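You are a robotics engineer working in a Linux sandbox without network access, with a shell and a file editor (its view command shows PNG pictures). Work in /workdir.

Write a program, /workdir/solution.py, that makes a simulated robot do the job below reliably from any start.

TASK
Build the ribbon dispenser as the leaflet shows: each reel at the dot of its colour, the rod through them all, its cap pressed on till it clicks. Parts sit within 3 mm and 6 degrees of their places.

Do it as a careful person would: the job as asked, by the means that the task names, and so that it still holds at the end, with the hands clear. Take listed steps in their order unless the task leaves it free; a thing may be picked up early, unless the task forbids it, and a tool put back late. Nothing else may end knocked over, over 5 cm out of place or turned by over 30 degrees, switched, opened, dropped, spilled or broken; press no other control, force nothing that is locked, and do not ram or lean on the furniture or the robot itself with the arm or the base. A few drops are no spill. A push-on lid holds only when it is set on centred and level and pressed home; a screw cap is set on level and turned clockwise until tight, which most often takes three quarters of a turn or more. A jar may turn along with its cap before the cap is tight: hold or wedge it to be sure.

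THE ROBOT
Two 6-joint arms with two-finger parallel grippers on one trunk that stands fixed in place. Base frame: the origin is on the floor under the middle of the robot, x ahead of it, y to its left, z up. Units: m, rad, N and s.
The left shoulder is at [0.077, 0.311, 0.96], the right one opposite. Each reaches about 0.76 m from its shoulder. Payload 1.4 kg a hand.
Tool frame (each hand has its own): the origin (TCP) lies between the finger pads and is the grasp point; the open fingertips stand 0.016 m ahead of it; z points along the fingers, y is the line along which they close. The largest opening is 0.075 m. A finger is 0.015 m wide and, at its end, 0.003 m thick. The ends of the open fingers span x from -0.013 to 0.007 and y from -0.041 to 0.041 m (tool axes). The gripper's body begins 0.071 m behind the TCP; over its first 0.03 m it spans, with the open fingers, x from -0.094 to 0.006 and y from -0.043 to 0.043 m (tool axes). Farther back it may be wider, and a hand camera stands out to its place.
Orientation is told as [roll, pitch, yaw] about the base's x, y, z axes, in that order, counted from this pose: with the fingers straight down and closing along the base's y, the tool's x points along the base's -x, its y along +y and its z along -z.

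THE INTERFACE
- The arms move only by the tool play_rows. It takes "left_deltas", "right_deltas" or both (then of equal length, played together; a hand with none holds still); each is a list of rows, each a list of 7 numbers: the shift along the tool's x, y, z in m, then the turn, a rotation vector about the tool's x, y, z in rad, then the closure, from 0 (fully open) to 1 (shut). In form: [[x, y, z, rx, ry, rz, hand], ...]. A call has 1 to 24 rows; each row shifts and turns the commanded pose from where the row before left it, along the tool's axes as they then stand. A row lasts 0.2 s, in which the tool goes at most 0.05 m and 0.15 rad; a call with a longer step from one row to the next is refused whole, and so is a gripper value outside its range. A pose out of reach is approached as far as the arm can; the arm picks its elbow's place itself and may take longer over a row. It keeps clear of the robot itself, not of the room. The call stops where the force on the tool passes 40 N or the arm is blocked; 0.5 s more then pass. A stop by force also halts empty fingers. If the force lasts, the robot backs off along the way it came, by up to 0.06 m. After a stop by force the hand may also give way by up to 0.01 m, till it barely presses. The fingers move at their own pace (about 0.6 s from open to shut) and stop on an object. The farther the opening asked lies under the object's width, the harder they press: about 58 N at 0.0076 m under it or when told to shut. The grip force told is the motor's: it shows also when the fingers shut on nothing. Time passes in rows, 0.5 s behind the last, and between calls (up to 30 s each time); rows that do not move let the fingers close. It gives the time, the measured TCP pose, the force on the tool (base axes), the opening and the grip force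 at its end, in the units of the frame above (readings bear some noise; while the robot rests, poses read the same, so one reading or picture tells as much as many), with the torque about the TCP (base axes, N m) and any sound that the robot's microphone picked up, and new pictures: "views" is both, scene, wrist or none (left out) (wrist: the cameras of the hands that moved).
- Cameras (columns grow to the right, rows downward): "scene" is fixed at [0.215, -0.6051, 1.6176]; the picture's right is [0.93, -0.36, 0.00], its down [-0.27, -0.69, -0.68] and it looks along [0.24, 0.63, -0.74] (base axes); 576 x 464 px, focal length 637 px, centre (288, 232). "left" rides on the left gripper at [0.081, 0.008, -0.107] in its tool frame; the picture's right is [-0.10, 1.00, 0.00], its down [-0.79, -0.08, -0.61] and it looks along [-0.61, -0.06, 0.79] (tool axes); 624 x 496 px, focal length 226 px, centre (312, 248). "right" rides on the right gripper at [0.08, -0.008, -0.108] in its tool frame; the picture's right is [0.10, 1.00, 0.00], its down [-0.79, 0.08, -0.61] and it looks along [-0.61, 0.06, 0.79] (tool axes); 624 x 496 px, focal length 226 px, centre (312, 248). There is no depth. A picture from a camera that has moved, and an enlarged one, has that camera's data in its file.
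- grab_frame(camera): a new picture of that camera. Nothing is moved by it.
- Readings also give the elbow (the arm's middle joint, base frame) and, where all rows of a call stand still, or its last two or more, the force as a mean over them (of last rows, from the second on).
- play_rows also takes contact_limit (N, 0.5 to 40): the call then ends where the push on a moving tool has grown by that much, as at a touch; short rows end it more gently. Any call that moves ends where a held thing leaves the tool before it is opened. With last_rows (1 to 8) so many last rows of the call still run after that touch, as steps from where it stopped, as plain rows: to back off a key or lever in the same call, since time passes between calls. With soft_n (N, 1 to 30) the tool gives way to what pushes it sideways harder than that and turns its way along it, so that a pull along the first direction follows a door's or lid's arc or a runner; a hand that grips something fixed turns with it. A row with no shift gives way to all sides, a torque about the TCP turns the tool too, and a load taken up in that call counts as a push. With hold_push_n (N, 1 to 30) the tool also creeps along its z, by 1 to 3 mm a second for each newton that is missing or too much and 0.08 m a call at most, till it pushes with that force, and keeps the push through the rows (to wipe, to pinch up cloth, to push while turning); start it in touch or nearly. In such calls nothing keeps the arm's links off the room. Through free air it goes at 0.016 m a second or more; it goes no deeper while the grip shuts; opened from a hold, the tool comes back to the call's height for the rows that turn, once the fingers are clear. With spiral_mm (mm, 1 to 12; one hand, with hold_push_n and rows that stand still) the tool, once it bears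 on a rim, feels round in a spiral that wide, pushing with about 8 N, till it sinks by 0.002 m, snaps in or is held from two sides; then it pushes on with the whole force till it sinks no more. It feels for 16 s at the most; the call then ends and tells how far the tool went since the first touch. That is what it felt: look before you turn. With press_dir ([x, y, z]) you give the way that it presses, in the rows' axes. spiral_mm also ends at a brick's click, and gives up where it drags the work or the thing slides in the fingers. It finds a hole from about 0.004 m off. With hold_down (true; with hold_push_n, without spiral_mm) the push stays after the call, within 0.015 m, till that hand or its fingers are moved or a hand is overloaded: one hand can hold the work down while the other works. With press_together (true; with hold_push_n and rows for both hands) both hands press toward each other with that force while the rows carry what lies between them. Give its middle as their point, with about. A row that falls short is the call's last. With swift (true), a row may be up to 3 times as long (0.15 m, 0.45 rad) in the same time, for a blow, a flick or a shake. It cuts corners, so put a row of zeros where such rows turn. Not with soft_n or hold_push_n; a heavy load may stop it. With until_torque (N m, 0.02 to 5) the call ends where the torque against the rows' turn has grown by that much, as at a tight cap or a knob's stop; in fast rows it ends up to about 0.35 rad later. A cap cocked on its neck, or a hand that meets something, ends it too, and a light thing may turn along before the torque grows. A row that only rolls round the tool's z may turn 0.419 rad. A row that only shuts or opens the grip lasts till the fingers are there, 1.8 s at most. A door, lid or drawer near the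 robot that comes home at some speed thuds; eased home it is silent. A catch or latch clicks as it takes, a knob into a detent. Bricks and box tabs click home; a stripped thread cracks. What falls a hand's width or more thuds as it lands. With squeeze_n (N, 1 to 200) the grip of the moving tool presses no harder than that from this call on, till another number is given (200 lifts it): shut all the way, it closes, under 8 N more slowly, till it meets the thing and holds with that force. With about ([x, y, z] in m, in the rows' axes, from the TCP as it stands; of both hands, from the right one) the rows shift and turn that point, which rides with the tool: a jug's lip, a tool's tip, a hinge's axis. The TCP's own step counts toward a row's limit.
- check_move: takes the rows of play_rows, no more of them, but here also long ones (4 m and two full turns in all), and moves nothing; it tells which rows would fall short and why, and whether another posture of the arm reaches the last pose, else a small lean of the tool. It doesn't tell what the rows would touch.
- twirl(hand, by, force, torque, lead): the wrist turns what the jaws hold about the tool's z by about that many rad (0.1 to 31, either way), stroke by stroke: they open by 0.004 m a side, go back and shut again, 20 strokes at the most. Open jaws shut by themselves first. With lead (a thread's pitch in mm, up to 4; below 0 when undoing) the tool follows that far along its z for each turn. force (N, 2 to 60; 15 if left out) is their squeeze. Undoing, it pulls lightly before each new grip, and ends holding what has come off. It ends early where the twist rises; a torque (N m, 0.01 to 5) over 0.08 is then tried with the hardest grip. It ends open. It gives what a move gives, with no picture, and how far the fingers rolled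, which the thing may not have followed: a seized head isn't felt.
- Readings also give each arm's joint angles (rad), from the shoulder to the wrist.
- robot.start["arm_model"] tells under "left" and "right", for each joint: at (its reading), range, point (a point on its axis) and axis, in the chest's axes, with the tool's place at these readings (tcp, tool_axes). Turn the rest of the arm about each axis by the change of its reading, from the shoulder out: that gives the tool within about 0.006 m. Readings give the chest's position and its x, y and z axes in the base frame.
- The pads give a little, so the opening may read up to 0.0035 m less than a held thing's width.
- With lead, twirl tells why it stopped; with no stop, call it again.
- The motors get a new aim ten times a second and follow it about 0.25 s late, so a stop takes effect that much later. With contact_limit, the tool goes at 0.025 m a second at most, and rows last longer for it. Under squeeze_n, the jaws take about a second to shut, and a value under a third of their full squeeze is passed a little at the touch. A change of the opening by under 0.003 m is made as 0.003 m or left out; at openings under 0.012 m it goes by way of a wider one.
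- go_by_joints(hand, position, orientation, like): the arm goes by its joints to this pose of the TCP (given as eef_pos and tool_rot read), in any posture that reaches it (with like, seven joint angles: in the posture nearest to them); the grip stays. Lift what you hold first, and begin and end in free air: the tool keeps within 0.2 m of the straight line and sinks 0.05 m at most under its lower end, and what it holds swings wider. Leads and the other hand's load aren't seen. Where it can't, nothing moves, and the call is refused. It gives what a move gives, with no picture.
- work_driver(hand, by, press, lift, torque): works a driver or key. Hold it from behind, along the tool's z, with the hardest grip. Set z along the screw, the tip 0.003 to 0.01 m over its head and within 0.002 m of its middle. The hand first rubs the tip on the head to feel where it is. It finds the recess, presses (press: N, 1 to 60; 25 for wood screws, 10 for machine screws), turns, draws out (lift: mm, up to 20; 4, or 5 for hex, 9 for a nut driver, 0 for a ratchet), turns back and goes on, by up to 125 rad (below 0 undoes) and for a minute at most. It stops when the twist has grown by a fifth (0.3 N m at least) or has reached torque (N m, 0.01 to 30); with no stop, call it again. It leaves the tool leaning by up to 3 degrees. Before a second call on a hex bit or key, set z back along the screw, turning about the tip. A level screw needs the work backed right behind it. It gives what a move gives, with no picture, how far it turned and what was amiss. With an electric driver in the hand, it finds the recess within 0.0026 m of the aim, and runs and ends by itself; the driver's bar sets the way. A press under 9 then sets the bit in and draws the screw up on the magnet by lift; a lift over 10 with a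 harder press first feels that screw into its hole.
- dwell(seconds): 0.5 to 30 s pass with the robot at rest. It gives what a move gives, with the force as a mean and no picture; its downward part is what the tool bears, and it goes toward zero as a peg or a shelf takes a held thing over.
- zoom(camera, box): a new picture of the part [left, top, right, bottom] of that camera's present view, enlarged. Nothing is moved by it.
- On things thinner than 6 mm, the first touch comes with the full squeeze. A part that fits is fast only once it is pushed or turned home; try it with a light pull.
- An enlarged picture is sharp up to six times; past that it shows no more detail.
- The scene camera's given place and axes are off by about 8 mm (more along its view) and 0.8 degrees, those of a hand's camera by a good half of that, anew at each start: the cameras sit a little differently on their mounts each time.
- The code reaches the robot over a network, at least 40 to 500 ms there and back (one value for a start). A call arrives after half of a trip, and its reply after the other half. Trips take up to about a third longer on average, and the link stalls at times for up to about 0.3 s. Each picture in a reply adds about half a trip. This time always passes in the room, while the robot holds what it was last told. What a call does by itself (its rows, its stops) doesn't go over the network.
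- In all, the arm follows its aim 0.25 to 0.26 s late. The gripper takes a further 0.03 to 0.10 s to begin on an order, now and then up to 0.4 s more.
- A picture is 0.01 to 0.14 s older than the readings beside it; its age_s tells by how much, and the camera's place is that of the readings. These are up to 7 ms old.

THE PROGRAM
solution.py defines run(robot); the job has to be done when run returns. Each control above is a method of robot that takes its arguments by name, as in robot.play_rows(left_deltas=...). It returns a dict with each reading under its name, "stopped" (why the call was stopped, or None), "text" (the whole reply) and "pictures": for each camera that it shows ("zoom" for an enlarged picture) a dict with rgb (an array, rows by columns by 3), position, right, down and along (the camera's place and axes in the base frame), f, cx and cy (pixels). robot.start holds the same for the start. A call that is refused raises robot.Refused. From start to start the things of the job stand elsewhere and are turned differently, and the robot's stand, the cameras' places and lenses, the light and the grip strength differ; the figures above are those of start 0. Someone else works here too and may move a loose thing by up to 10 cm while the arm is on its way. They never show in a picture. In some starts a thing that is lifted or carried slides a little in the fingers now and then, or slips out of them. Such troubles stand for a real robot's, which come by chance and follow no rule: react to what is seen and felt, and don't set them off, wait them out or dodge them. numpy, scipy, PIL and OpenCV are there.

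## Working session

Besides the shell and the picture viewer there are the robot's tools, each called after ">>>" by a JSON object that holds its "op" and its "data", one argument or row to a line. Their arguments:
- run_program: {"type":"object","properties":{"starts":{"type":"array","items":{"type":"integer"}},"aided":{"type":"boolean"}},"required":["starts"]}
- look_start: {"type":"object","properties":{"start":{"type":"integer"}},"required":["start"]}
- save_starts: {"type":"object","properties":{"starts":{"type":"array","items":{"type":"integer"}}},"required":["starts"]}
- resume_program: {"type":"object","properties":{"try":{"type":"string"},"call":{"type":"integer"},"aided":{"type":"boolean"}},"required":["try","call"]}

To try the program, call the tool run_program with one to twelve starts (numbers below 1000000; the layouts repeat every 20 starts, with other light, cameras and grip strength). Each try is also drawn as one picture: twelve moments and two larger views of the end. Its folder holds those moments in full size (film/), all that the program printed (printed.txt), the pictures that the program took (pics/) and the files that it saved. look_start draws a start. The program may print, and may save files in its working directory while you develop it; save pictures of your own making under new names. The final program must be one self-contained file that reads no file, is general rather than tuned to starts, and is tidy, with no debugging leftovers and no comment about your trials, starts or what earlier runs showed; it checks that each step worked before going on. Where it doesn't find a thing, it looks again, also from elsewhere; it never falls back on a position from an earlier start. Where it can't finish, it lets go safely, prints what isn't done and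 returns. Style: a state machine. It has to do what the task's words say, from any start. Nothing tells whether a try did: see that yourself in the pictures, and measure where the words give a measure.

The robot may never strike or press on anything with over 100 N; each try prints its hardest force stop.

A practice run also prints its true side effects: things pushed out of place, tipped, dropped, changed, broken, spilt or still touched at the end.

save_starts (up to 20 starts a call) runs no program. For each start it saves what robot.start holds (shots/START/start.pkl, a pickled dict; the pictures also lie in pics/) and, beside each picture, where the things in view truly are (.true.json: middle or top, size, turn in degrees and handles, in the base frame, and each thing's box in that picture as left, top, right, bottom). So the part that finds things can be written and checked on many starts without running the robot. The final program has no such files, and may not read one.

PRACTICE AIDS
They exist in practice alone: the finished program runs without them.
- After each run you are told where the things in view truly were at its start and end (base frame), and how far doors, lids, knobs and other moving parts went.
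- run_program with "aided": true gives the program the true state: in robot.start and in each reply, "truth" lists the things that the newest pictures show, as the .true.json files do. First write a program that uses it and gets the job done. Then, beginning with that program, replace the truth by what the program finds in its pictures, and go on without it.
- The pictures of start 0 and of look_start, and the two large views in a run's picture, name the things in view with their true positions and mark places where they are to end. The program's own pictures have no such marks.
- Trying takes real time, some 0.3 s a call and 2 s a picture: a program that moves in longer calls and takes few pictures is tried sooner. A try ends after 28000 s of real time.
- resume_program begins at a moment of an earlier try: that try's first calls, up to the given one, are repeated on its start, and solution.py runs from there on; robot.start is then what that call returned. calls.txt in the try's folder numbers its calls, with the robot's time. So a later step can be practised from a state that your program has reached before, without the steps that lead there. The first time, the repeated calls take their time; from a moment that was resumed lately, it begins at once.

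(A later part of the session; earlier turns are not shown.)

```bash
cd /workdir && cat src/f_bench.py src/g_cradle.py
```

```text
# ---------------------------------------------------------------- the bench

# Spreads of poses along a thing's own axes: standing on the table, fallen over on it, fitted in the cradle,
# and that of the cradle in a close view.
STANDING = (0.008, 0.008, 0.0012, 0.008, 0.008, 0.15)
FALLEN = (0.008, 0.003, 0.008, 0.06, 0.15, 0.06)
SEATED = (0.002, 0.003, 0.002, 0.04, 0.03, 0.03)
ON_TABLE = (0.005, 0.005, 0.004, 0.01, 0.012, 0.03)
SAG = 0.003  # how much the height of the table seems to change with the arm's posture
# Where the cameras are aimed, round after round: how far beyond the cradle, and how far to the left.
SURVEY_ROUNDS = (
    ((-0.18, 0.14), (-0.18, 0.3), (-0.07, 0.27), (-0.07, 0.15),
     (-0.18, -0.1), (-0.18, -0.26), (-0.07, -0.24), (-0.07, -0.11)),
    ((-0.25, -0.2), (-0.13, -0.33), (-0.25, 0.24), (-0.13, 0.38)),
    ((0.03, 0.36), (0.06, 0.1), (-0.22, 0.02), (0.06, -0.07), (0.03, -0.32)),
)
CRADLE_SEARCH = ((0.48, 0.03), (0.38, 0.0), (0.6, 0.0), (0.48, 0.15), (0.48, -0.12))

Status = enum.Enum("Status", "MISSING LOOSE AWKWARD HELD FITTED")


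def lie(height, tip=0.0, turn=np.pi, step=np.pi / 12):
    """The poses at x = y = 0, heading by heading, of a thing that rests at this height, tipped about its x axis."""
    return [pose((0, 0, TABLE + height), rotation(Z * yaw) @ rotation(X * tip))
            for yaw in np.arange(0, turn - 1e-6, step)]


def plate_lies(thickness):
    flat = [lie(height + thickness / 2, np.pi / 2, 2 * np.pi) for height in (0.0, CRADLE_FOOT + WALL_TOP)]
    return [lie(HOLE_HEIGHT), *flat]


def stands(frame):
    return frame[2, 2] > 0.7


def resting_spread(frame):
    return STANDING if stands(frame) else FALLEN


class Thing:
    """A part of the kit. Its lies are the ways in which it can rest, the usual one first."""

    def __init__(self, name, shape, lies, play=0.005, squeeze=200, focus=(0, 0, 0)):
        self.name, self.shape, self.lies = name, shape, lies
        self.play = play  # how far it may lie from its seat along the rod
        self.squeeze = squeeze  # the hardest grip that it takes
        self.focus = focus  # the point to look at once it is fitted
        self.status = Status.MISSING
        self.frame = None  # where it was last known to be loose
        self.home = None  # where it was first seen, and where its holder stays
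        self.seat = None  # the pose in the cradle that it has or is meant for

    def found(self, frame):
        self.frame, self.status = frame, Status.LOOSE
        self.home = frame if self.home is None else self.home

    def lost(self, why):
        self.status = Status.MISSING
        return Setback(f"the {self.name} {why}")

    def awkward(self):
        self.status = Status.AWKWARD
        return Setback(f"no hand can take the {self.name} as it lies")

    def levelled(self, frame):
        return levelled(frame, min((rests[0] for rests in self.lies), key=lambda rest: np.linalg.norm(rest[2] - frame[2])))


class Bench:
    """What is known of the things on the table, and the ways to find out more."""

    def __init__(self, robot):
        self.left, self.right = self.hands = Hand(robot, "left"), Hand(robot, "right")
        board = plate_shape("brown", BOARD_HEIGHT, BOARD_THICKNESS, 0.0052)
        divider = plate_shape("tan", DIVIDER_HEIGHT, DIVIDER_THICKNESS, 0.0067)
        reel_lies = [lie(REEL_RADIUS), lie(REEL_WIDTH / 2, np.pi / 2, step=np.pi)]
        rod_lies = [lie(*how, 2 * np.pi, np.pi / 45) for how in ((ROD_REST_HEIGHT, 0.0), (0.0072, 0.0255))]
        cap_lies = [lie(CAP_RADIUS), *(lie(CAP_LENGTH / 2, tip, step=np.pi) for tip in (np.pi / 2, -np.pi / 2))]
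        self.cradle = Thing("cradle", cradle_shape(), [lie(CRADLE_FOOT, 0.0, 2 * np.pi, np.pi / 18)])
        self.boards = [Thing("end board", board, plate_lies(BOARD_THICKNESS)) for _ in range(2)]
        self.dividers = [Thing("divider", divider, plate_lies(DIVIDER_THICKNESS)) for _ in range(5)]
        self.reels = [Thing(colour + " reel", reel_shape(colour), reel_lies, squeeze=25) for colour in REEL_COLOURS]
        self.rod = Thing("rod", rod_shape(), rod_lies, play=0.012, focus=ROD_HALF_LENGTH * Y)
        self.cap = Thing("cap", cap_shape(), cap_lies, play=0.008)
        self.parts = [self.rod, *self.reels, *self.boards, *self.dividers, self.cap]
        self.loads = []

    def other(self, hand):
        return self.right if hand is self.left else self.left

    def having(self, *statuses):
        return [part for part in self.parts if part.status in statuses]

    def seat_of(self, part):
        return self.cradle.frame @ part.seat

    def loose_bodies(self, *without):
        return [(part.shape, part.frame) for part in self.having(Status.LOOSE, Status.AWKWARD) if part not in without]

    def bodies(self, *without):
        """The shapes and poses of the things whose places are known."""
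        fitted = [(part.shape, self.seat_of(part)) for part in self.having(Status.FITTED) if part not in without]
        return [(self.cradle.shape, self.cradle.frame)] * (self.cradle not in without) + fitted + self.loose_bodies(*without)

    def holders(self):
        """The places that parts have left, where their holders stand."""
        return [(part.shape, part.home) for part in self.parts if part.home is not None and (
            part.status is not Status.LOOSE or np.linalg.norm(difference(part.frame, part.home)[:2]) > 0.015)]

    # -- the cradle

    def laden_cradle(self):
        """The cradle's shape with the parts that are in it."""
        shape = copy.copy(self.cradle.shape)
        shape.riders = [(part.shape, part.seat) for part in self.having(Status.FITTED)]
        return shape

    def discover_cradle(self, hand):
        """Searches the table for the cradle, from one place after another."""
        shape, spread = self.laden_cradle(), [0.02] * 3 + [0.06, 0.06, 0.2]
        if shape.riders:  # of its wood, only the wall between the dots is sure to show
            shape.inside = np.array(lattice((-0.039, -0.033, 2), (-3 * PITCH, 3 * PITCH, 7), (0.014, 0.027, 2)))
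        last = [] if self.cradle.frame is None else [self.cradle.frame[:2, 3] - (0.04, 0.0)]
        for x, y in (*last, *CRADLE_SEARCH):
            vantage = hand.vantage(np.array([x, y, TABLE]), 0.38, -0.3 * hand.outward)
            if vantage is not None:
                hand.travel(vantage)
                for sighting in search(shape, self.cradle.lies[0], spread, hand.look(), []):
                    return sighting
        raise Setback("the cradle is not to be seen")

    def overview(self, hand):
        """A whole view, from which the hand also learns if the cradle shows where it is believed to be."""
        view, frame = hand.look(), self.cradle.frame
        sighting = locate(self.laden_cradle(), frame, [0.01] * 3 + [0.04] * 3, [view], self.loose_bodies(), 0.02)
        learnt = sighting.count > 150 and hand.learn(sighting, frame)
        note(hand.side, round(sighting.score, 2), mm(difference(sighting.frame, frame)), learnt)
        view.frame = hand.tool @ hand.mount
        return view

    def calibrate(self, hand):
        """Learns the errors of the arm's readings from views of the cradle."""
        cradle, sighting = self.cradle, self.discover_cradle(hand)
        if cradle.status is Status.MISSING:
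            cradle.found(cradle.levelled(sighting.frame))
        hand.learn(sighting, cradle.frame)
        views = ((0.30, -0.3, 0.0, 0.0), (0.24, 0.4, 0.1, 0.0), (0.26, -1.2, 0.3, 0.0), (0.23, 0.0, 0.6, 0.0),
                 (0.30, -0.3, 0.1, -0.5), (0.22, -0.8, 0.0, 0.3), (0.21, 0.0, 0.1, 0.0))
        mounted = False
        for distance, yaw, pitch, roll in views:
            vantage = hand.vantage(cradle.frame[:3, 3] + 0.02 * Z, distance, yaw * hand.outward, pitch,
                                   roll * hand.outward)
            if vantage is not None:
                hand.travel(vantage)
                mounted = mounted or hand.learn_mount()
                self.overview(hand)
        note(hand.lessons, mm(hand.errors), mm(np.sqrt(np.diag(hand.doubt))))
        if not mounted or hand.lessons < 6:
            raise Setback(f"the views of the {hand.side} hand do not agree")

    def close_view(self, hand, points, loads=(), reach=0.012):
        """An enlarged view of the points and the cradle near them, and the cradle's pose as it shows there."""
        cradle = self.cradle
        along = place(inverse(cradle.frame), points)[:, 1].mean()
        along = np.clip(along, 0.09 - CRADLE_HALF_LENGTH, CRADLE_HALF_LENGTH - 0.09)
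        near = place(cradle.frame, lattice((-0.045, 0.045, 2), (along - 0.07, along + 0.07, 2), (0, 0.03, 2)))
        other, others = self.other(hand), [*self.loose_bodies(), *loads]
        for span in (reach, 0.03):
            view = hand.look(np.r_[near, points])
            view.blinds += [(gripper_shape(other.opening, 0.005), inverse(view.frame) @ other.tool)]
            sighting = locate(self.laden_cradle(), cradle.frame, ON_TABLE, [view], others, span)
            if np.linalg.norm(difference(sighting.frame, cradle.frame)[:3]) > 0.012:
                sighting = locate(self.laden_cradle(), sighting.frame, ON_TABLE, [view], others, 0.008)
            note("close view", hand.side, round(sighting.score, 2), sighting.count, mm(difference(sighting.frame, cradle.frame)))
            if sighting.score > SURE:
                return view, sighting.frame
            keep("close")
            show("bad", view, [(cradle.shape, sighting.frame)], [*self.bodies(cradle), *loads])
            hand.rest()
        raise cradle.lost("is not where it was")

    # -- single things

    def face(self, hand, point, yaw=0.0, distance=0.22, pitch=0.2, slant=0.3):
        """Takes the hand to where its camera sees the point. Yaw is counted toward the hand's own side."""
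        vantage = hand.vantage(point, distance, yaw * hand.outward, pitch, slant=slant)
        if vantage is None:
            raise Setback(f"the {hand.side} hand cannot get a view")
        self.other(hand).give_way(vantage)
        hand.travel(vantage)

    def face_seat(self, hand, part, yaw=0.0):
        self.face(hand, place(self.seat_of(part), part.focus), yaw)

    def watch(self, hand, point, yaw=-1.2, distance=0.42, pitch=0.35, slant=0.5):
        """Posts the hand, clear of the other, where its camera sees that one's work."""
        vantage = hand.vantage(point, distance, yaw * hand.outward, pitch, slant=slant)
        if vantage is None:
            raise Setback(f"the {hand.side} hand cannot get a view")
        if hand.opening < 0.07:
            hand.set_opening(FULL_OPENING)
        hand.travel(vantage)

    def confirm(self, hand, thing, reach=0.012):
        """Makes sure by a close look that a loose thing is where it was last seen, and gives the view."""
        box = place(thing.frame, list(itertools.product(*np.transpose(thing.shape.bounds) + (-reach, reach))))
        view, others = hand.look(box), self.bodies(thing)
        spread = resting_spread(thing.frame) + np.r_[SAG * np.abs(thing.frame[2, :3]), 0, 0, 0]
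        sighting = locate(thing.shape, thing.levelled(thing.frame), spread, [view], others, reach)
        note("inspect", thing.name, round(sighting.score, 2), sighting.count, mm(difference(sighting.frame, thing.frame)))
        if sighting.score < 0.7: keep("inspect")
        show(thing.name.replace(" ", "_"), view, [(thing.shape, sighting.frame)], others)
        if sighting.score < SURE or sighting.count < 30:
            raise thing.lost("is not where it was")
        thing.frame = sighting.frame
        return view

    def glance(self, hand, part):
        """How far a part lies from its seat, in the cradle's axes, or None unless it is seen there."""
        round_it = place(self.seat_of(part) @ pose(part.focus), lattice(*[(-0.03, 0.03, 2)] * 3))
        view, self.cradle.frame = self.close_view(hand, round_it)
        sighting = locate(part.shape, self.seat_of(part), SEATED, [view], self.bodies(part), 0.8 * part.play)
        offset = difference(inverse(self.cradle.frame) @ sighting.frame, part.seat)
        note("   offset", part.name, round(sighting.score, 2), sighting.count, mm(offset))
        if sighting.score > SURE and sighting.count > 15 and np.linalg.norm(offset[:3] / (0.005, part.play, 0.006)) < 1:
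            return offset
        keep("offset")
        show("unseated", view, [(part.shape, self.seat_of(part))], self.bodies(part))
        return None

    def examine(self, hand, part):
        """Makes sure that a part sits in its seat, by looks from elsewhere if need be, and gives its offset."""
        for yaw in (None, 0.0, -0.7):
            if yaw is not None:
                self.face_seat(hand, part, yaw)
            offset = self.glance(hand, part)
            if offset is not None:
                return offset
        part.frame = self.seat_of(part)
        raise part.lost("does not sit right")

    # -- the whole table

    def pick_out(self, views, thorough):
        """Gives the missing parts the places on which most views agree. A thorough search is for all their lies."""
        missing = self.having(Status.MISSING)
        for shape in dict.fromkeys(part.shape for part in missing):
            if shape is self.cap.shape and self.rod.status is Status.MISSING:
                continue  # the rod's head looks like the cap
            alike = [part for part in missing if part.shape is shape]
            others, candidates = self.bodies(), []
            for view in views:
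                agreed = best_apart(shape, candidates, others, 0.75)
                for rests in alike[0].lies[:None if thorough else 1] * (len(agreed) < len(alike)):
                    spread, known = resting_spread(rests[0]), others + agreed
                    candidates += [corroborate(shape, rests[0], spread, sighting, views, known)
                                   for sighting in search(shape, rests, spread, view, known, 4 + 2 * len(alike))]
            note("candidates", alike[0].name, [(round(c.score, 2), int(c.count), *mm(c.frame[:3, 3]).round().tolist()) for c in candidates]) if thorough else None
            for part, (_, frame) in zip(alike, best_apart(shape, candidates, others, SURE)):
                part.found(frame)
                note("found", part.name, [(round(c.score, 2), int(c.count)) for c in candidates if c.frame is frame], mm(frame[:3, 3]), round(np.degrees(heading(frame))), frame[2, :3])
        show("survey", views[-1], self.bodies())

    def survey(self):
        """Looks over the table, first round where the missing parts last were, until all of them are found."""
        nearby = [[part.frame[:2, 3] + step for step in ((-0.08, -0.05), (-0.08, 0.05), (0.0, 0.0))]
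                  for part in self.having(Status.MISSING) if part.frame is not None]
        rounds = [[(self.cradle.frame[0, 3] + ahead, y) for ahead, y in spots] for spots in SURVEY_ROUNDS]
        views = []
        for spots in nearby + rounds:
            thorough = bool(nearby or views)
            for x, y in spots:
                hand, other = self.hands if y > 0 else self.hands[::-1]
                vantage = hand.vantage(np.array([max(x, 0.24), y, TABLE]), 0.28)
                if vantage is not None:
                    other.give_way(vantage)
                    hand.travel(vantage)
                    views.append(self.overview(hand))
            self.pick_out(views, thorough)
            if not self.having(Status.MISSING):
                return
        raise Setback("not to be seen: " + ", ".join(part.name for part in self.having(Status.MISSING)))


# ---------------------------------------------------------------- turning the cradle

END_WALL, END_WALL_THICKNESS = 0.1156, 0.0117
WALL_OPENING = 0.026
CELL, TURNS = 0.01, 48


class CradleRoute:
    """A way to drag the cradle by its end walls until its dots face the robot, within reach of both arms.

    A node is the cradle's x and y in cells and its heading in parts of a full turn."""

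    def __init__(self, bench):
        self.others = bench.loose_bodies() + bench.holders()
        self.outline = np.array(lattice((-CRADLE_HALF_WIDTH, CRADLE_HALF_WIDTH, 9),
                                        (-CRADLE_HALF_LENGTH, CRADLE_HALF_LENGTH, 25), (0.018, 0.018, 1)))
        stocked = [part.home[0, 3] for part in bench.parts]
        self.near = min(stocked) - 0.03
        self.far = max(max(stocked) + 0.1, place(bench.cradle.frame, self.outline)[:, 0].max())
        self.grips = []
        for hand, end, yaw, pitch in itertools.product(bench.hands, (-1, 1), (0, np.pi), (0.0, 0.3, 0.6)):
            fingertips = pose((0, end * END_WALL, 0.0175), tool_axes(yaw, pitch))
            self.grips.append((hand, fingertips @ pose((0, 0, -0.016))))
        frame = bench.cradle.frame
        self.start = (*map(round, frame[:2, 3] / CELL), round(heading(frame) / (2 * np.pi) * TURNS) % TURNS)
        self.goal = min(itertools.product(range(36, 66), range(-12, 13), (0,)),
                        key=lambda node: np.hypot(node[0] - 36, 0.5 * node[1]) + 1000 * max(0, 0.03 - self.room(node)))
        error = difference(frame, self.frame(self.goal))
        note("cradle off", mm(error))
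        self.arrived = np.linalg.norm(error[:2]) < 0.015 and abs(error[5]) < 0.08

    @staticmethod
    def frame(node):
        return upright(node[0] * CELL, node[1] * CELL, TABLE + CRADLE_FOOT, node[2] * 2 * np.pi / TURNS)

    @functools.cache
    def room(self, node):
        """How far the cradle stays from the other things and from the unknown parts of the table."""
        points = place(self.frame(node), self.outline)
        return min(gap(points, self.others), points[:, 0].min() - self.near, self.far + 0.018 - points[:, 0].max())

    def can_hold(self, node, index):
        hand, grip = self.grips[index]
        tool = self.frame(node) @ grip
        return (hand.leeway(shifted(tool, 0.02 * Z)) > 0.02
                and gap(place(tool, gripper_points(WALL_OPENING)), self.others) > 0.007)

    def first_stroke(self):
        """The hand, its grip and the cradle's poses for the first stroke of the cheapest route."""
        def estimate(node):
            turn = min(node[2], TURNS - node[2])
            return 2 * (1.5 * turn + abs(node[0] - self.goal[0]) + abs(node[1] - self.goal[1]))

        free = -1
        queue, seen = [(0.0, 0.0, ((self.start, free),))], set()
        while queue and len(seen) < 40000:
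            _, cost, path = heapq.heappop(queue)
            node, grip = path[-1]
            if path[-1] in seen:
                continue
            seen.add(path[-1])
            if grip != free and not self.can_hold(node, grip):
                continue
            if node == self.goal:
                stroke = list(itertools.takewhile(lambda state: state[1] != free, path[1:]))
                note("route", len(seen), [(a, b) for a, b in path if b == free], node, len(path))
                return (*self.grips[stroke[0][1]], [self.frame(node) for node, _ in stroke])
            if grip == free:
                moves = [(node, index, 1.0) for index in range(len(self.grips))]
            else:
                moves = [(node, free, 15.0)]
                for step, price in zip(np.r_[np.eye(3), -np.eye(3)].astype(int), (1, 1, 1.5) * 2):
                    after = (node[0] + step[0], node[1] + step[1], (node[2] + step[2]) % TURNS)
                    if self.room(after) > min(0.006, self.room(node)):
                        moves.append((after, grip, price + 1000 * max(0, 0.018 - self.room(after))))
            for after, held, price in moves:
                heapq.heappush(queue, (cost + price + estimate(after), cost + price, (*path, (after, held))))
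        raise Setback("there is no room to turn the cradle")


def drag_cradle(bench, hand, grip, frames):
    """Takes the cradle by an end wall and drags it through the frames."""
    cradle = bench.cradle
    hand.set_opening(WALL_OPENING)
    bench.other(hand).park()
    hand.travel(hand.lifted(cradle.frame @ grip, TABLE + 0.07))
    bench.confirm(hand, cradle)
    hand.move(shifted(cradle.frame @ grip, 0.017 * Z), 0.01)
    hand.settle(shifted(cradle.frame @ grip, 0.017 * Z), 0.002)
    hand.move(cradle.frame @ grip, 0.006)
    hand.settle(cradle.frame @ grip, 0.002, tries=2)
    held = inverse(hand.tool) @ cradle.frame
    if hand.grip(END_WALL_THICKNESS):
        for frame in frames[1:] + frames[-1:]:
            hand.move(shifted(frame @ inverse(held), 0.003 * Z), 0.008)
            note("drag", mm(difference(hand.tool @ held, frame)), hand.opening, hand.force)
            if not hand.holds(END_WALL_THICKNESS):
                break
        cradle.frame = cradle.levelled(hand.tool @ held)
        hand.relax()
    hand.set_opening(WALL_OPENING)
    hand.move(shifted(hand.tool, 0.02 * Z), 0.008)
    bench.face(hand, cradle.frame[:3, 3], distance=0.24, pitch=0.0, slant=0.2)
    bench.confirm(hand, cradle, reach=0.025)
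```

```bash
cd /workdir && cat src/h_carry.py src/i_plates.py
```

```text
# ---------------------------------------------------------------- taking and carrying

IN_HAND = (0.004, 0.0003, 0.004, 0.005, 0.08, 0.005)  # the spread of a flat thing's pose between the fingers
HALF_TURN = upright(0, 0, 0, np.pi)
PITCHES = sorted(np.arange(-0.2, 0.9, 0.05), key=lambda pitch: abs(pitch - 0.11))


def fingertips_at(point, *angles):
    """The tool's pose with its fingertips at the point."""
    return pose(point, tool_axes(*angles)) @ pose((0, 0, -0.016))


def clears_table(tool, opening):
    """Whether the gripper stays above the table, with a margin that grows from the fingertips back."""
    points = gripper_points(opening)
    return np.all(place(tool, points)[:, 2] > TABLE + 0.07 * (0.016 - points[:, 2]))


def has_room(hand, tool, rise, opening, bodies):
    """Whether the arm reaches this pose and the way up from it, and the gripper touches nothing there."""
    return (clears_table(tool, opening) and hand.leeway(tool) > 0.03 and hand.leeway(shifted(tool, rise * Z)) > 0.03
            and gap(place(tool, gripper_points(opening)), bodies) > 0.003)


def rolled(angle):
    """A turn about a part's axis that tips the hand on it away from the robot."""
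    return pose(axes=rotation(-Y * angle))


def plan_face_grip(bench, thing, height, opening, rolls=(0.0,)):
    """A hand, its pose in the thing's frame and the thing's roll, to carry it to its seat by its faces."""
    others, goal = bench.loose_bodies(thing), bench.seat_of(thing)
    hands = sorted(bench.hands, key=lambda hand: -hand.outward * thing.frame[1, 3])
    for pitch, hand, turn in itertools.product(PITCHES, hands, (np.eye(4), HALF_TURN)):
        grip = fingertips_at(Z * height, 0.0, pitch)
        if stands(thing.frame) and has_room(hand, thing.frame @ turn @ grip, 0.035, opening, bench.bodies(thing)):
            for roll in map(rolled, rolls):
                if has_room(hand, goal @ roll @ grip, 0.06, 0.01, others):
                    thing.frame = thing.frame @ turn
                    return hand, grip, roll
    raise thing.awkward()


class Load:
    """A thing in a hand. Held is its pose in the tool frame."""

    def __init__(self, bench, hand, thing, width):
        self.bench, self.hand, self.thing, self.width = bench, hand, thing, width
        self.held = None
        self.pickup = None  # the tool's pose when it took hold

    @property
    def frame(self):
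        return self.hand.tool @ self.held

    def tool_for(self, frame):
        return frame @ inverse(self.held)

    def approach(self, grip, opening):
        """Brings the open fingers just above the thing, and tells how far they are from the grip."""
        hand, thing = self.hand, self.thing
        rise = Z * (place(thing.frame, thing.shape.bounds)[:, 2].max() + 0.028 - (thing.frame @ grip)[2, 3])
        self.bench.other(hand).give_way(thing.frame @ grip)
        hand.set_opening(opening)
        hand.travel(shifted(thing.frame @ grip, rise))
        return rise

    def grasp(self, grip, rise):
        """Lowers the fingers round the thing and grips it. Close to the table they first feel for its height."""
        hand, thing, opening = self.hand, self.thing, self.hand.opening
        hand.move(shifted(thing.frame @ grip, rise), 0.01)
        hand.settle(shifted(thing.frame @ grip, rise), 0.002, tries=3)
        resting = thing.levelled(thing.frame)
        if thing.status is not Status.FITTED and not clears_table(shifted(resting @ grip, -0.006 * Z), opening):
            error = hand.feel_table(thing.frame @ grip)
            note("felt", mm(error), "seen", mm(thing.frame[2, 3] - resting[2, 3]))
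            if error > 0.011:
                raise thing.lost("is not between the fingers")
            thing.frame = shifted(thing.frame, Z * (resting[2, 3] + error - thing.frame[2, 3]))
        for tries_left in (2, 1, 0):
            hand.move(thing.frame @ grip, 0.008)
            hand.settle(thing.frame @ grip, (0.002, 0.002, 0.0015), tries=3)
            self.pickup = hand.tool
            if hand.grip(self.width, thing.squeeze):
                break
            on_holder = hand.opening > self.width
            note("bad grip", hand.opening)
            hand.set_opening(opening)
            if not (on_holder and tries_left):
                raise thing.lost("is not between the fingers")
            thing.frame = shifted(thing.frame, 0.002 * Z)
        offset = difference(inverse(self.pickup) @ thing.frame, inverse(grip))
        note("taken", mm(offset), mm(difference(hand.tool, self.pickup)), hand.opening)
        self.held = shifted(inverse(grip), offset[:3] * (1, 0, 1))
        self.bench.loads.append(self)

    def take(self, grip, opening):
        """Looks at a loose thing from just above it, grips it and lifts it off its holder."""
        rise = self.approach(grip, opening)
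        self.bench.confirm(self.hand, self.thing)
        self.grasp(grip, rise)
        self.thing.status = Status.HELD
        self.hand.move(shifted(self.hand.tool, 0.015 * Z), 0.005)
        self.check()

    def carry(self, frame):
        """Takes the load to this pose, above everything on the table."""
        self.hand.travel(self.tool_for(frame), place(inverse(self.hand.tool), self.corners))
        self.check()

    def check(self):
        if not self.hand.holds(self.width):
            self.bench.loads.remove(self)
            self.thing.frame = self.frame
            raise self.thing.lost("has slipped out of the fingers")

    @property
    def corners(self):
        return place(self.frame, np.vstack(self.thing.shape.corners))

    def sight_cradle(self):
        """Measures where the cradle is as this hand's camera sees it."""
        view, self.bench.cradle.frame = self.bench.close_view(self.hand, self.corners, [(self.thing.shape, self.frame)])
        return view

    def side_view(self):
        """A view of the load from the other hand, brought in line with the cradle."""
        bench = self.bench
        view, cradle = bench.close_view(bench.other(self.hand), self.corners, [(self.thing.shape, self.frame)])
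        view.register(cradle, bench.cradle.frame)
        return view

    def measure(self, views, spread, pivots=(0.0,)):
        """Finds how the load sits in the fingers, in which it may have pivoted, and tells whether it was seen."""
        bench, shape = self.bench, self.thing.shape
        guesses = (self.hand.tool @ pose(axes=rotation(Y * pivot)) @ self.held for pivot in pivots)
        sighting = max((locate(shape, guess, spread, views, bench.bodies(), 0.01) for guess in guesses),
                       key=lambda sighting: sighting.score)
        note("measure", round(sighting.score, 2), sighting.count, mm(difference(sighting.frame, self.frame)))
        if sighting.score < 0.7: keep("measure")
        for view in views: show("load", view, [(bench.cradle.shape, bench.cradle.frame), (shape, sighting.frame)], bench.bodies(bench.cradle))
        if sighting.score > SURE:
            self.held = inverse(self.hand.tool) @ sighting.frame
        return sighting.score > SURE

    def release(self, spare, status=Status.FITTED):
        """Lets go of the load and draws the fingers out."""
        hand = self.hand
        self.thing.frame, self.thing.status = self.frame, status
        hand.set_opening(min(FULL_OPENING, self.width + spare))
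        self.bench.loads.remove(self)
        hand.move(shifted(hand.tool, 0.035 * Z), 0.01)

    def set_down(self, tool):
        """Lowers the load at this pose of the tool until it touches the table, and lets go of it."""
        hand, spot = self.hand, tool @ self.held
        self.bench.other(hand).give_way(tool)
        self.carry(shifted(spot, 0.015 * Z))
        hand.move(shifted(tool, -0.008 * Z), 0.003, free=False)
        note("touch", mm(difference(self.frame, spot)))
        hand.settle(shifted(tool, Z * (self.frame[2, 3] - spot[2, 3] + 0.0005)), 0.0015, self.held[:3, 3])
        note("let go", mm(difference(self.frame, spot)))
        self.release(0.014, Status.MISSING)


# ---------------------------------------------------------------- putting things right

LEANS = (0.62, -0.62, 0.55, -0.55, 0.69, -0.69, 0.3, -0.3, 0.0)


def free_spots(bench, thing, rest):
    """Poses like this one at places where the table is bare, those in easiest reach first."""
    homes = np.array([part.home[:2, 3] for part in bench.parts])
    (near, right), (far, left) = homes.min(0) - (0.02, 0.06), homes.max(0) + (0.0, 0.06)
    handy = (0.36, 0.0 if thing is bench.rod else np.copysign(0.22, thing.home[1, 3]))
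    points = thing.shape.points[::5] @ rest[:3, :3].T
    bodies, holders = bench.bodies(), bench.holders()
    for x, y in sorted(itertools.product(np.arange(near, far, 0.02), np.arange(right, left, 0.02)),
                       key=lambda spot: np.hypot(*np.subtract(spot, handy)))[:400]:
        middle = (x, y, rest[2, 3])
        if gap(points + middle, holders) > 0.015 and gap(points + middle, bodies) > 0.03:
            yield pose(middle, rest[:3, :3])


def put_back(load):
    """Sets a load down near where the parts were laid out, in the way it was picked up."""
    bench, hand = load.bench, load.hand
    held = inverse(load.pickup) @ load.thing.frame
    for spot in free_spots(bench, load.thing, load.thing.levelled(load.thing.frame)):
        if has_room(hand, spot @ inverse(held), 0.04, load.width + 0.014, bench.bodies()):
            return load.set_down(spot @ inverse(held))
    return load.set_down(load.pickup)


def loose_grips(bench, thing):
    """The width by which a thing is moved or set upright, and the tool's poses for that in its frame."""
    low, high = thing.shape.bounds
    if thing is bench.rod:
        return 2 * ROD_RADIUS, [fingertips_at(-0.005 * Z, side * np.pi / 2, pitch)
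                                for pitch in PITCHES[:9] for side in (1, -1)]
    if stands(thing.frame):
        point = Z * max(high[2] - 0.018, low[2] + 0.006)
        return high[1] - low[1], [fingertips_at(point, yaw, pitch) for pitch in PITCHES for yaw in (0, np.pi)]
    level = rotation(-X * np.sign(thing.frame[2, 1]) * np.pi / 2)
    anchor = Z * (0.0 if is_round(bench, thing) else high[2] - 0.014)
    grips = []
    for lean, side in itertools.product(LEANS, (1, -1)):
        axes = level @ tool_axes(side * np.pi / 2, lean)
        grips.append(pose(anchor + axes[:, 2] * ((high[1] - 0.004) / np.cos(lean) - 0.016), axes))
    return high[0] - low[0], grips


def is_round(bench, thing):
    return thing is bench.cap or thing in bench.reels


def wanted_rests(bench, thing):
    """How a thing may be set down, best first. The last resort is to turn a fallen thing without raising it."""
    usual = thing.lies[thing is bench.rod][0]
    fallen = not stands(thing.frame)
    tilts = (0.0, 0.1, -0.1, 0.2, -0.2) if fallen and is_round(bench, thing) else (0.0,)
    turns = (0.0,) if thing in (bench.rod, bench.cap) else (0.0, np.pi)
    rests = [nudged(usual @ pose(axes=rotation(X * tilt)), (0, 0, 0, 0, 0, turn + yaw))
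             for yaw in (0.0, 0.4, -0.4) for turn in turns for tilt in tilts]
    flat = thing.lies[1][0] @ (HALF_TURN if thing.frame[2, 1] < 0 else np.eye(4))
    return rests + [nudged(flat, (0, 0, 0, 0, 0, turn)) for turn in (0.0, np.pi) if fallen]


def plan_rearranging(bench, thing, grips, opening):
    """A hand, its grip, the thing's frame to which that refers, and the tool's pose at the new spot."""
    on_cradle = [bench.cradle] * bool(thing.frame[2, 3] > TABLE + WALL_TOP and not stands(thing.frame))
    others, bodies = bench.bodies(thing, *on_cradle), bench.bodies(thing)
    rolls = np.arange(12) * np.pi / 6 if is_round(bench, thing) and not stands(thing.frame) else (0.0,)
    frames = [thing.frame @ rolled(roll) for roll in rolls]
    picks = [(hand, grip, frame) for grip in grips for frame in frames for hand in bench.hands
             if has_room(hand, thing.levelled(frame) @ grip, 0.04, opening, others)]
    for rest in wanted_rests(bench, thing):
        choices = {(hand, id(grip)): (hand, grip, frame) for hand, grip, frame in picks[::-1]
                   if clears_table(rest @ grip, opening)}
        for spot in itertools.islice(free_spots(bench, thing, rest), 25 if choices else 0):
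            for hand, grip, frame in reversed(choices.values()):
                if has_room(hand, spot @ grip, 0.04, opening, bodies):
                    return hand, grip, frame, spot @ grip
    raise thing.lost("cannot be picked up where it lies")


def rearrange(bench, thing):
    """Moves a thing that has fallen over, or lies askew or out of reach, to where it can be taken as usual."""
    width, grips = loose_grips(bench, thing)
    opening = min(FULL_OPENING, width + 0.02)
    hand, grip, thing.frame, goal = plan_rearranging(bench, thing, grips, opening)
    note("rearrange", hand.side, mm(thing.frame[:3, 3]), "to", mm(goal[:3, 3]), (thing.frame @ grip)[:3, 2], goal[:3, 2])
    load = Load(bench, hand, thing, width)
    load.take(grip, opening)
    load.set_down(goal)


# ---------------------------------------------------------------- plates and reels

SLOT_DEPTH = WALL_TOP - FLOOR_TOP
TILT = 0.14
# Where the plate's lower corner is aimed from try to try: across the cradle, and along it toward the hand.
SLOT_AIMS = ((1, 0), (1, 1), (3, 2), (0, 0), (1, -1.5), (3, 1), (0, 2.5), (4, 0), (2, 3), (2, -3))
REEL_ROLLS = (0.0, 0.1, -0.1, 0.2, -0.2, 0.3, -0.3)
BAY_AIMS = (0, 0, 1.5, -1.5, 3, -3)


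def push_into_slot(load, across, along):
    """Feels for the slot with one corner, leans that on the wall, sets the plate upright and pushes it home."""
    hand, slot = load.hand, load.bench.seat_of(load.thing)
    corner = load.thing.shape.bounds[0] * (1, 0, 1)

    def poised(across, along, depth, tilt):
        return load.tool_for(slot @ pose(corner + (across, along, SLOT_DEPTH - depth)) @ rolled(tilt) @ pose(-corner))

    def sink(*where):
        hand.move(poised(*where), 0.004, free=False)
        load.check()
        note("   sink", mm(where[:3]), mm(place(inverse(slot) @ load.frame, corner) - corner), mm(rotation_vector((inverse(slot) @ load.frame)[:3, :3])).round(), hand.force)

    def depth(point):
        return SLOT_DEPTH + corner[2] - place(inverse(slot) @ load.frame, point)[2]

    hand.move(poised(across, along, -0.004, TILT), 0.008)
    hand.settle(poised(across, along, -0.004, TILT), (0.0015, 0.0008, 0.003), place(load.held, corner))
    note("   hover", mm(place(inverse(slot) @ load.frame, corner) - corner))
    for aside in (0.0, 0.003, -0.003):
        sink(across, along + aside * hand.outward, 0.008, TILT)
        if depth(corner) > 0.004:
            along = place(inverse(slot) @ load.frame, corner)[1]
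            sink(-0.004, along, 0.009, TILT)
            sink(-0.004, along, 0.014, 0.0)
            if depth(corner * Z) > 0.004:
                sink(0, along, SLOT_DEPTH + 0.009, 0.0)
            break
    if depth(corner * Z) > SLOT_DEPTH - 0.003:
        return True
    sink(0, 0, -0.012, TILT)
    return False


def slot_plate(bench, plate):
    """Takes a board or divider to its slot, where the other hand's camera measures how it is held."""
    low, high = plate.shape.bounds
    width = high[1] - low[1]
    hand, grip, _ = plan_face_grip(bench, plate, high[2] - 0.018, width + 0.02)
    load = Load(bench, hand, plate, width)
    load.take(grip, width + 0.02)
    above = bench.seat_of(plate) @ pose((SLOT_DEPTH + 0.022) * Z) @ rolled(TILT)
    if hand.outward * (hand.tool[1, 3] - above[1, 3]) < 0:
        load.carry(shifted(above, 0.04 * Z))
    bench.watch(bench.other(hand), place(bench.seat_of(plate), 0.015 * Z))
    load.carry(above)
    for aim in np.array(SLOT_AIMS) * (1, hand.outward) / 1000:
        own = load.sight_cradle()
        load.measure([load.side_view(), own], IN_HAND)
        if push_into_slot(load, *aim):
            hand.relax()
            load.release(0.01)
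            return bench.examine(hand, plate)
    raise Setback(f"the {plate.name} does not go into its slot")


def lay_reel(bench, reel):
    """Lowers a reel between its plates as far as the fingers can follow, and lets it settle."""
    depth = 0.009
    hand, grip, roll = plan_face_grip(bench, reel, REEL_RADIUS - depth, REEL_WIDTH + 0.02, REEL_ROLLS)
    load = Load(bench, hand, reel, REEL_WIDTH)
    plate_top = FLOOR_TOP + (BOARD_HEIGHT if abs(reel.seat[1, 3]) > 2 * PITCH else DIVIDER_HEIGHT) - AXIS_HEIGHT
    lowest = plate_top - REEL_RADIUS + depth + 0.003

    def poised(along, height):
        return bench.seat_of(reel) @ pose((0, along, height)) @ roll

    def height():
        return (inverse(bench.seat_of(reel)) @ load.frame)[2, 3]

    load.take(grip, REEL_WIDTH + 0.02)
    bench.other(hand).give_way(poised(0, 0))
    load.carry(poised(0, plate_top + REEL_RADIUS + 0.014))
    for along in np.array(BAY_AIMS) / 1000:
        load.sight_cradle()
        hover = min(plate_top + REEL_RADIUS + 0.002, height())
        hand.move(load.tool_for(poised(along, hover)), 0.008)
        hand.settle(load.tool_for(poised(along, hover)), (0.003, 0.0008, 0.004), load.held[:3, 3])
        note("   hover", mm(difference(load.frame, poised(0, 0))))
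        for level in np.linspace(hover, lowest, int((hover - lowest) / 0.011) + 2)[1:]:
            hand.move(load.tool_for(poised(along * (level > plate_top), level)), 0.006, free=False)
            load.check()
            note("   low", mm(difference(load.frame, poised(0, 0))), mm(level), hand.force)
            if height() > level + 0.007:
                break
        if height() < lowest + 0.007:
            load.release(0.006)
            return bench.examine(hand, reel)
        hand.move(load.tool_for(poised(0, height() + 0.007)), 0.006, free=False)
    raise Setback(f"the {reel.name} does not go into its bay")
```

```bash
cd /workdir && cat src/j_rod.py src/k_cap.py
```

```text
# ---------------------------------------------------------------- the rod

BOARD_FACE = BOARD_SLOT + BOARD_THICKNESS / 2
END_GAP = 0.002  # between each board and the head or the cap
ROD_SEAT = pose((0, BOARD_FACE + END_GAP + HEAD_LENGTH - ROD_HALF_LENGTH, AXIS_HEIGHT))
ROD_TIP = np.array([0, -ROD_HALF_LENGTH, 0])
STROKE = 2 * ROD_HALF_LENGTH - HEAD_LENGTH - END_GAP
ROD_IN_HAND = (0.005, 0.003, 0.005, 0.04, 0.001, 0.03)
ROD_PIVOTS = (0.0, 0.04, -0.04, 0.08, -0.08, 0.13, -0.13, 0.2, -0.2)
END_LEAN = 0.55
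DIP = 0.01  # so that the rod rides on the dividers and does not lift them
# How the rod's tip is aimed from try to try: across the cradle and upward.
ROD_AIMS = ((0, 0), (0, 0), (0, 2), (2, 0), (-2, 0), (0, -2), (0, 4), (3, 3), (-3, 3))


def end_grip(hand, inner_end, depth):
    """The tool's pose to hold the head or the cap, leaning away from the dispenser.

    The fingers keep behind the part's inner end and reach this depth below its axis."""
    axes = tool_axes(hand.outward * np.pi / 2, -END_LEAN)
    front, lowest = axes @ (0.0057, 0, 0.016), axes @ (-0.0048, 0, 0.016)
    return pose((0, inner_end + hand.outward * 0.002 - front[1], -depth - lowest[2]), axes)


def least_roll(hand, grip, frames):
    """The least turn about the part's axis with which the arm reaches all the frames."""
    for roll in map(rolled, np.arange(0, 0.9, 0.05)):
        if all(hand.leeway(frame @ roll @ grip) > 0.06 for frame in frames):
            return roll
    raise Setback(f"the {hand.side} hand cannot reach that far")


def pick_by_end(load, grip, opening):
    """Picks up the rod or the cap, rolled a little about its axis if that helps the arm to reach."""
    hand, thing = load.hand, load.thing
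    for roll in map(rolled, (0.0, 0.05, 0.1)):
        if has_room(hand, thing.levelled(thing.frame) @ roll @ grip, 0.04, opening, load.bench.bodies(thing)):
            load.take(roll @ grip, opening)
            load.held = load.held @ roll
            return
    raise thing.awkward()


def draw_off(load):
    """Takes the rod or the cap out along its axis, if it is at the dispenser."""
    hand = load.hand
    x, y, z = place(inverse(load.bench.cradle.frame), load.corners).T
    way = CRADLE_HALF_LENGTH + 0.025 - (hand.outward * y).min()
    if way > 0 and np.hypot(x, z - AXIS_HEIGHT).min() < 0.02:
        hand.move(shifted(hand.tool, hand.outward * way * load.frame[:3, 1]), 0.007, free=False)


def thread_rod(bench):
    """Takes the rod by its head and feeds it in from the red end."""
    hand, observer, rod, cradle = bench.left, bench.right, bench.rod, bench.cradle
    load = Load(bench, hand, rod, 2 * HEAD_RADIUS)
    grip = end_grip(hand, ROD_HALF_LENGTH - HEAD_LENGTH, 0.007)
    roll = least_roll(hand, grip, [cradle.frame @ ROD_SEAT @ pose(out * Y) for out in (0, STROKE + 0.03)])

    def drawn(out, across=0.0, up=0.0):
        """The rod drawn out this far, dipping toward its tip, and the tip aimed aside."""
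        inside = max(0.0, STROKE - out)
        aim, pivot = np.array([across, 0, up]), ROD_TIP + inside * Y
        if inside < 0.03:
            swing = pose(pivot + aim, rotation(DIP * X))
        else:
            swing = pose(pivot, rotation(DIP * X + np.cross(aim, Y) / max(inside, 0.06)))
        return cradle.frame @ ROD_SEAT @ pose(out * Y) @ swing @ pose(-pivot) @ roll

    def left_over():
        return place(inverse(cradle.frame @ ROD_SEAT), load.frame[:3, 3])[1]

    def say(tag): note(tag, mm(place(inverse(cradle.frame @ ROD_SEAT) @ load.frame, ROD_TIP) - ROD_TIP), mm(difference(load.frame, drawn(0))[3:]), hand.force, hand.opening)

    def follow_cradle():
        return bench.close_view(observer, place(cradle.frame, [(0, 0.05, 0.04)]), reach=0.022)[1]

    def line_up():
        """Holds the tip before the board and measures it from two sides, till it is where it was thought to be."""
        for _ in range(3):
            hand.settle(load.tool_for(drawn(STROKE + 0.025)), 0.002, place(load.held, ROD_TIP))
            tip, views = place(load.frame, ROD_TIP), []
            for vantage in ((-0.5, 0.31, 0.6, 0.5), (-1.1, 0.33, 0.1, 0.3)):
                bench.watch(observer, tip, *vantage)
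                views.insert(0, load.side_view())
            if load.measure(views, ROD_IN_HAND, ROD_PIVOTS) and np.linalg.norm(place(load.frame, ROD_TIP) - tip) < 0.01:
                return
            load.check()
        raise Setback("the rod is not clearly seen in the hand")

    def feed(correction, *aim):
        """Pushes the rod in, step by step, and tells whether it got home. The observer follows the cradle."""
        out = left_over()
        while out > 0.002 and left_over() < out + 0.007:
            out = max(left_over() - 0.017, -0.001)
            target = load.tool_for(drawn(out, *aim))
            hand.move(target, 0.007)
            hand.settle(target, (0.0015, 0.02, 0.0012), tries=3)
            load.check()
            cradle.frame = correction @ follow_cradle(); say(f"in {mm(out)}")
        return left_over() < 0.004

    observer.park()
    pick_by_end(load, grip, 2 * HEAD_RADIUS + 0.02)
    load.carry(drawn(STROKE + 0.025))
    for aim in np.array(ROD_AIMS) / 1000:
        if left_over() > STROKE:
            line_up()
            correction = cradle.frame @ inverse(follow_cradle())
            hand.move(load.tool_for(drawn(STROKE + 0.006, *aim)), 0.008)
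            hand.settle(load.tool_for(drawn(STROKE + 0.006, *aim)), (0.001, 0.003, 0.001),
                        place(load.held, ROD_TIP)); say("poised")
        if feed(correction, *aim):
            load.release(0.016)
            return bench.examine(hand, rod)
        out = STROKE + 0.025 if left_over() > STROKE - 0.02 else left_over() + 0.018
        hand.move(load.tool_for(drawn(out)), 0.007, free=False); say("back")
    raise Setback("the rod does not go through")


# ---------------------------------------------------------------- the cap

CAP_SEAT = pose((0, -BOARD_FACE - END_GAP - CAP_LENGTH / 2, AXIS_HEIGHT))
CAP_IN_HAND = (0.0005, 0.003, 0.002, 0.02, 0.001, 0.01)
# Where the cap is aimed from try to try: across the cradle and upward.
CAP_AIMS = ((0, 2.5), (0, 0.5), (0, 4.5), (-2, 2), (2, 2), (0, -2), (0, 2.5), (0, 0.5))
TIP_DEPTH = 0.0115  # of the rod in the cap, once that has clicked
HARDEST_PRESS = 34.0
FINGER_THICKNESS = 0.0048  # where it touches the rim of the head or the cap
CENTRED = 0.0008


class Push:
    """Lets a soft arm push along a line through its load without bending away from it."""

    def __init__(self, load, point, direction):
        self.hand, self.direction = load.hand, direction
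        self.point = pose(place(load.held, point))
        self.target = self.hand.tool @ self.point
        self.bias = np.zeros(6)

    @property
    def advance(self):
        return self.direction @ difference(self.hand.tool @ self.point, self.target)[:3]

    def rows(self, force):
        """Rows after which each joint's command leads by just the torque that the force needs."""
        hand = self.hand
        tool, rates = hand.tool_at(hand.joints)
        rates[:3] += np.cross(rates[3:].T, tool[:3, :3] @ self.point[:3, 3]).T
        error = difference(shifted(self.target, self.advance * self.direction), tool @ self.point)
        note("    ", hand.side, mm(self.advance), mm(error), hand.force, hand.opening)
        self.bias += np.linalg.solve(rates, error * np.repeat((0.1, 0.4), 3))
        lead = np.linalg.solve(rates, error) + self.bias + force * self.direction @ rates[:3] / JOINT_STIFFNESS
        start, end = hand.command, hand.chain.forward(hand.joints + lead)[0]
        return hand.rows([between(start, end, share) for share in (0.25, 0.5, 0.75, 1.0)])


def press_home(bench, rod, cap):
    """Presses the cap and the rod's head toward each other, ever harder, and tells whether it clicked."""
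    along = bench.cradle.frame[:3, 1]
    pushes = Push(rod, -ROD_TIP, -along), Push(cap, np.zeros(3), along)
    sounds = []

    def press(force):
        note("force", force)
        reply = rod.hand.robot.play_rows(**{push.hand.side + "_deltas": push.rows(force) for push in pushes})
        sounds.append(str(reply.get("heard")))
        return any([push.hand.follow(reply) for push in pushes])

    def clicked():
        return any("snap" in sound or "click" in sound for sound in sounds)

    for force in np.arange(4.0, HARDEST_PRESS + 1, 3.0):
        if press(force):
            return clicked()
        if clicked() or max(push.advance for push in pushes) > 0.012 + 0.0004 * force:
            break
    for eased in np.linspace(force, 0, int(force / 7) + 2)[1:]:
        press(eased)
    return clicked()


def hold_head(bench):
    """Grips the head of the threaded rod."""
    hand, rod = bench.left, bench.rod
    load = Load(bench, hand, rod, 2 * HEAD_RADIUS)
    rod.frame = bench.cradle.frame @ ROD_SEAT
    grip = end_grip(hand, ROD_HALF_LENGTH - HEAD_LENGTH, 0.006)
    grip = least_roll(hand, grip, [rod.frame, shifted(rod.frame, 0.04 * Z)]) @ grip
    rise = load.approach(grip, 2 * HEAD_RADIUS + 0.016)
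    offset = bench.examine(hand, rod)
    rod.frame = bench.cradle.frame @ shifted(ROD_SEAT, offset[:3] * (1, 1, 0) - 0.001 * Z)
    load.grasp(grip, rise)
    if abs(offset[1]) > 0.003:
        hand.move(shifted(hand.tool, -offset[1] * rod.frame[:3, 1]), 0.005, free=False)
    return load


def find_opening(bench):
    """Looks at an end of the loose cap, and turns its frame round unless the bore is where it was believed."""
    cap = bench.cap
    axis = cap.frame[:3, 1]
    if stands(cap.frame):
        views = [(end, wrapped(heading(cap.frame) - end * np.pi / 2), 0.35, 0.4) for end in (1, -1)]
        views.sort(key=lambda view: -view[0] * axis[1])
    else:
        views = [(np.sign(axis[2]), 0.0, 0.0, 0.2)]
    for hand, (end, yaw, pitch, slant) in itertools.product(bench.hands[::-1], views):
        vantage = hand.vantage(cap.frame[:3, 3], 0.24, yaw, pitch, slant=slant)
        if vantage is not None:
            hand.set_opening(FULL_OPENING)
            bench.other(hand).give_way(vantage)
            hand.travel(vantage)
            view = bench.confirm(hand, cap)
            rings = ([(x, end * CAP_LENGTH / 2, z) for x, z in round_outline(radius)] for radius in (0.0015, 0.0065))
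            middle, rim = (np.median(view.read(view.image.mean(2), view.project(place(cap.frame, ring)))) for ring in rings)
            note("bore", end, middle, rim)
            if (middle < 0.7 * rim) != (end > 0):
                cap.frame = cap.frame @ HALF_TURN
            return
    raise cap.awkward()


def fit_cap(bench):
    """Slides the cap onto the rod's tip and presses it home against the other hand."""
    hand, cap, cradle = bench.right, bench.cap, bench.cradle
    load = Load(bench, hand, cap, 2 * CAP_RADIUS)
    grip = end_grip(hand, CAP_LENGTH / 2, 0.004)
    roll = least_roll(hand, grip, [cradle.frame @ CAP_SEAT @ pose(-out * Y) for out in (0, 0.04)])

    def poised(out, across=0.0, up=0.0):
        return load.tool_for(cradle.frame @ CAP_SEAT @ pose((across, -out, up)) @ roll)

    def tip_depth():
        load.check()
        load.measure([load.sight_cradle()], CAP_IN_HAND)
        note("cap at", mm(place(inverse(cradle.frame @ CAP_SEAT), load.frame[:3, 3])), hand.force)
        note("rod at", mm(place(inverse(rod_seat), rod.frame[:3, 3])))
        return (TIP_DEPTH + place(inverse(cradle.frame @ CAP_SEAT), load.frame[:3, 3])[1]
                - place(inverse(rod_seat), rod.frame[:3, 3])[1])

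    find_opening(bench)
    pick_by_end(load, grip, 2 * CAP_RADIUS + 0.016)
    rod = hold_head(bench)
    rod_seat = cradle.frame @ ROD_SEAT  # as the left hand sees it
    load.carry(cradle.frame @ CAP_SEAT @ pose(-0.032 * Y) @ roll)
    for aim in np.array(CAP_AIMS) / 1000:
        tip_depth()
        hand.move(poised(0.017, *aim), 0.008)
        hand.settle(poised(0.017, *aim), (0.001, 0.002, 0.001), load.held[:3, 3])
        for out in (0.007, -0.001):
            hand.move(poised(out, *aim), 0.005, free=False)
        if tip_depth() > 0.0025 and press_home(bench, rod, load):
            break
        hand.move(poised(0.02), 0.006, free=False)
    else:
        raise Setback("the cap does not click")
    rod.release(0.016)
    load.release(0.016)
    bench.examine(hand, cap)


def rod_excess(bench):
    """How far the capped rod lies from the middle toward the red end. Each hand is left facing its end."""
    offsets = []
    for hand, part in zip(bench.hands, (bench.rod, bench.cap)):
        bench.face_seat(hand, part)
        offsets.append(bench.examine(hand, part)[1])
    note("ends", mm(offsets))
    return np.mean(offsets)


def nudge_rod(bench, excess):
    """Pushes the rod back by its excess: one hand opens its fingers against an end while the other watches."""
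    ends = [(bench.left, bench.rod, ROD_HALF_LENGTH), (bench.right, bench.cap, CAP_LENGTH / 2)]
    (hand, part, length), (observer, far_part, _) = ends if excess > 0 else ends[::-1]
    narrow = 0.012

    def beside():
        point = place(part.seat, (0, excess + hand.outward * (length + FINGER_THICKNESS + narrow / 2 + 0.006), -0.003))
        for pitch in PITCHES:
            if has_room(hand, bench.cradle.frame @ fingertips_at(point, 0.0, pitch), 0.05, narrow, []):
                return bench.cradle.frame @ fingertips_at(point, 0.0, pitch)
        raise Setback(f"the {hand.side} hand cannot reach the rod's end")

    hand.set_opening(narrow)
    hand.travel(shifted(beside(), 0.04 * Z))
    bench.glance(hand, part)
    hand.move(beside(), 0.008)
    hand.settle(beside(), 0.002, tries=3)
    start = bench.examine(observer, far_part)[1]
    for opening in np.arange(narrow + 0.003, 0.055, 0.003):
        hand.set_opening(opening)
        offset = bench.glance(observer, far_part)
        if offset is None or hand.outward * (excess + offset[1] - start) < CENTRED:
            break
    hand.set_opening(narrow)
    hand.move(shifted(hand.tool, 0.05 * Z), 0.02)
```

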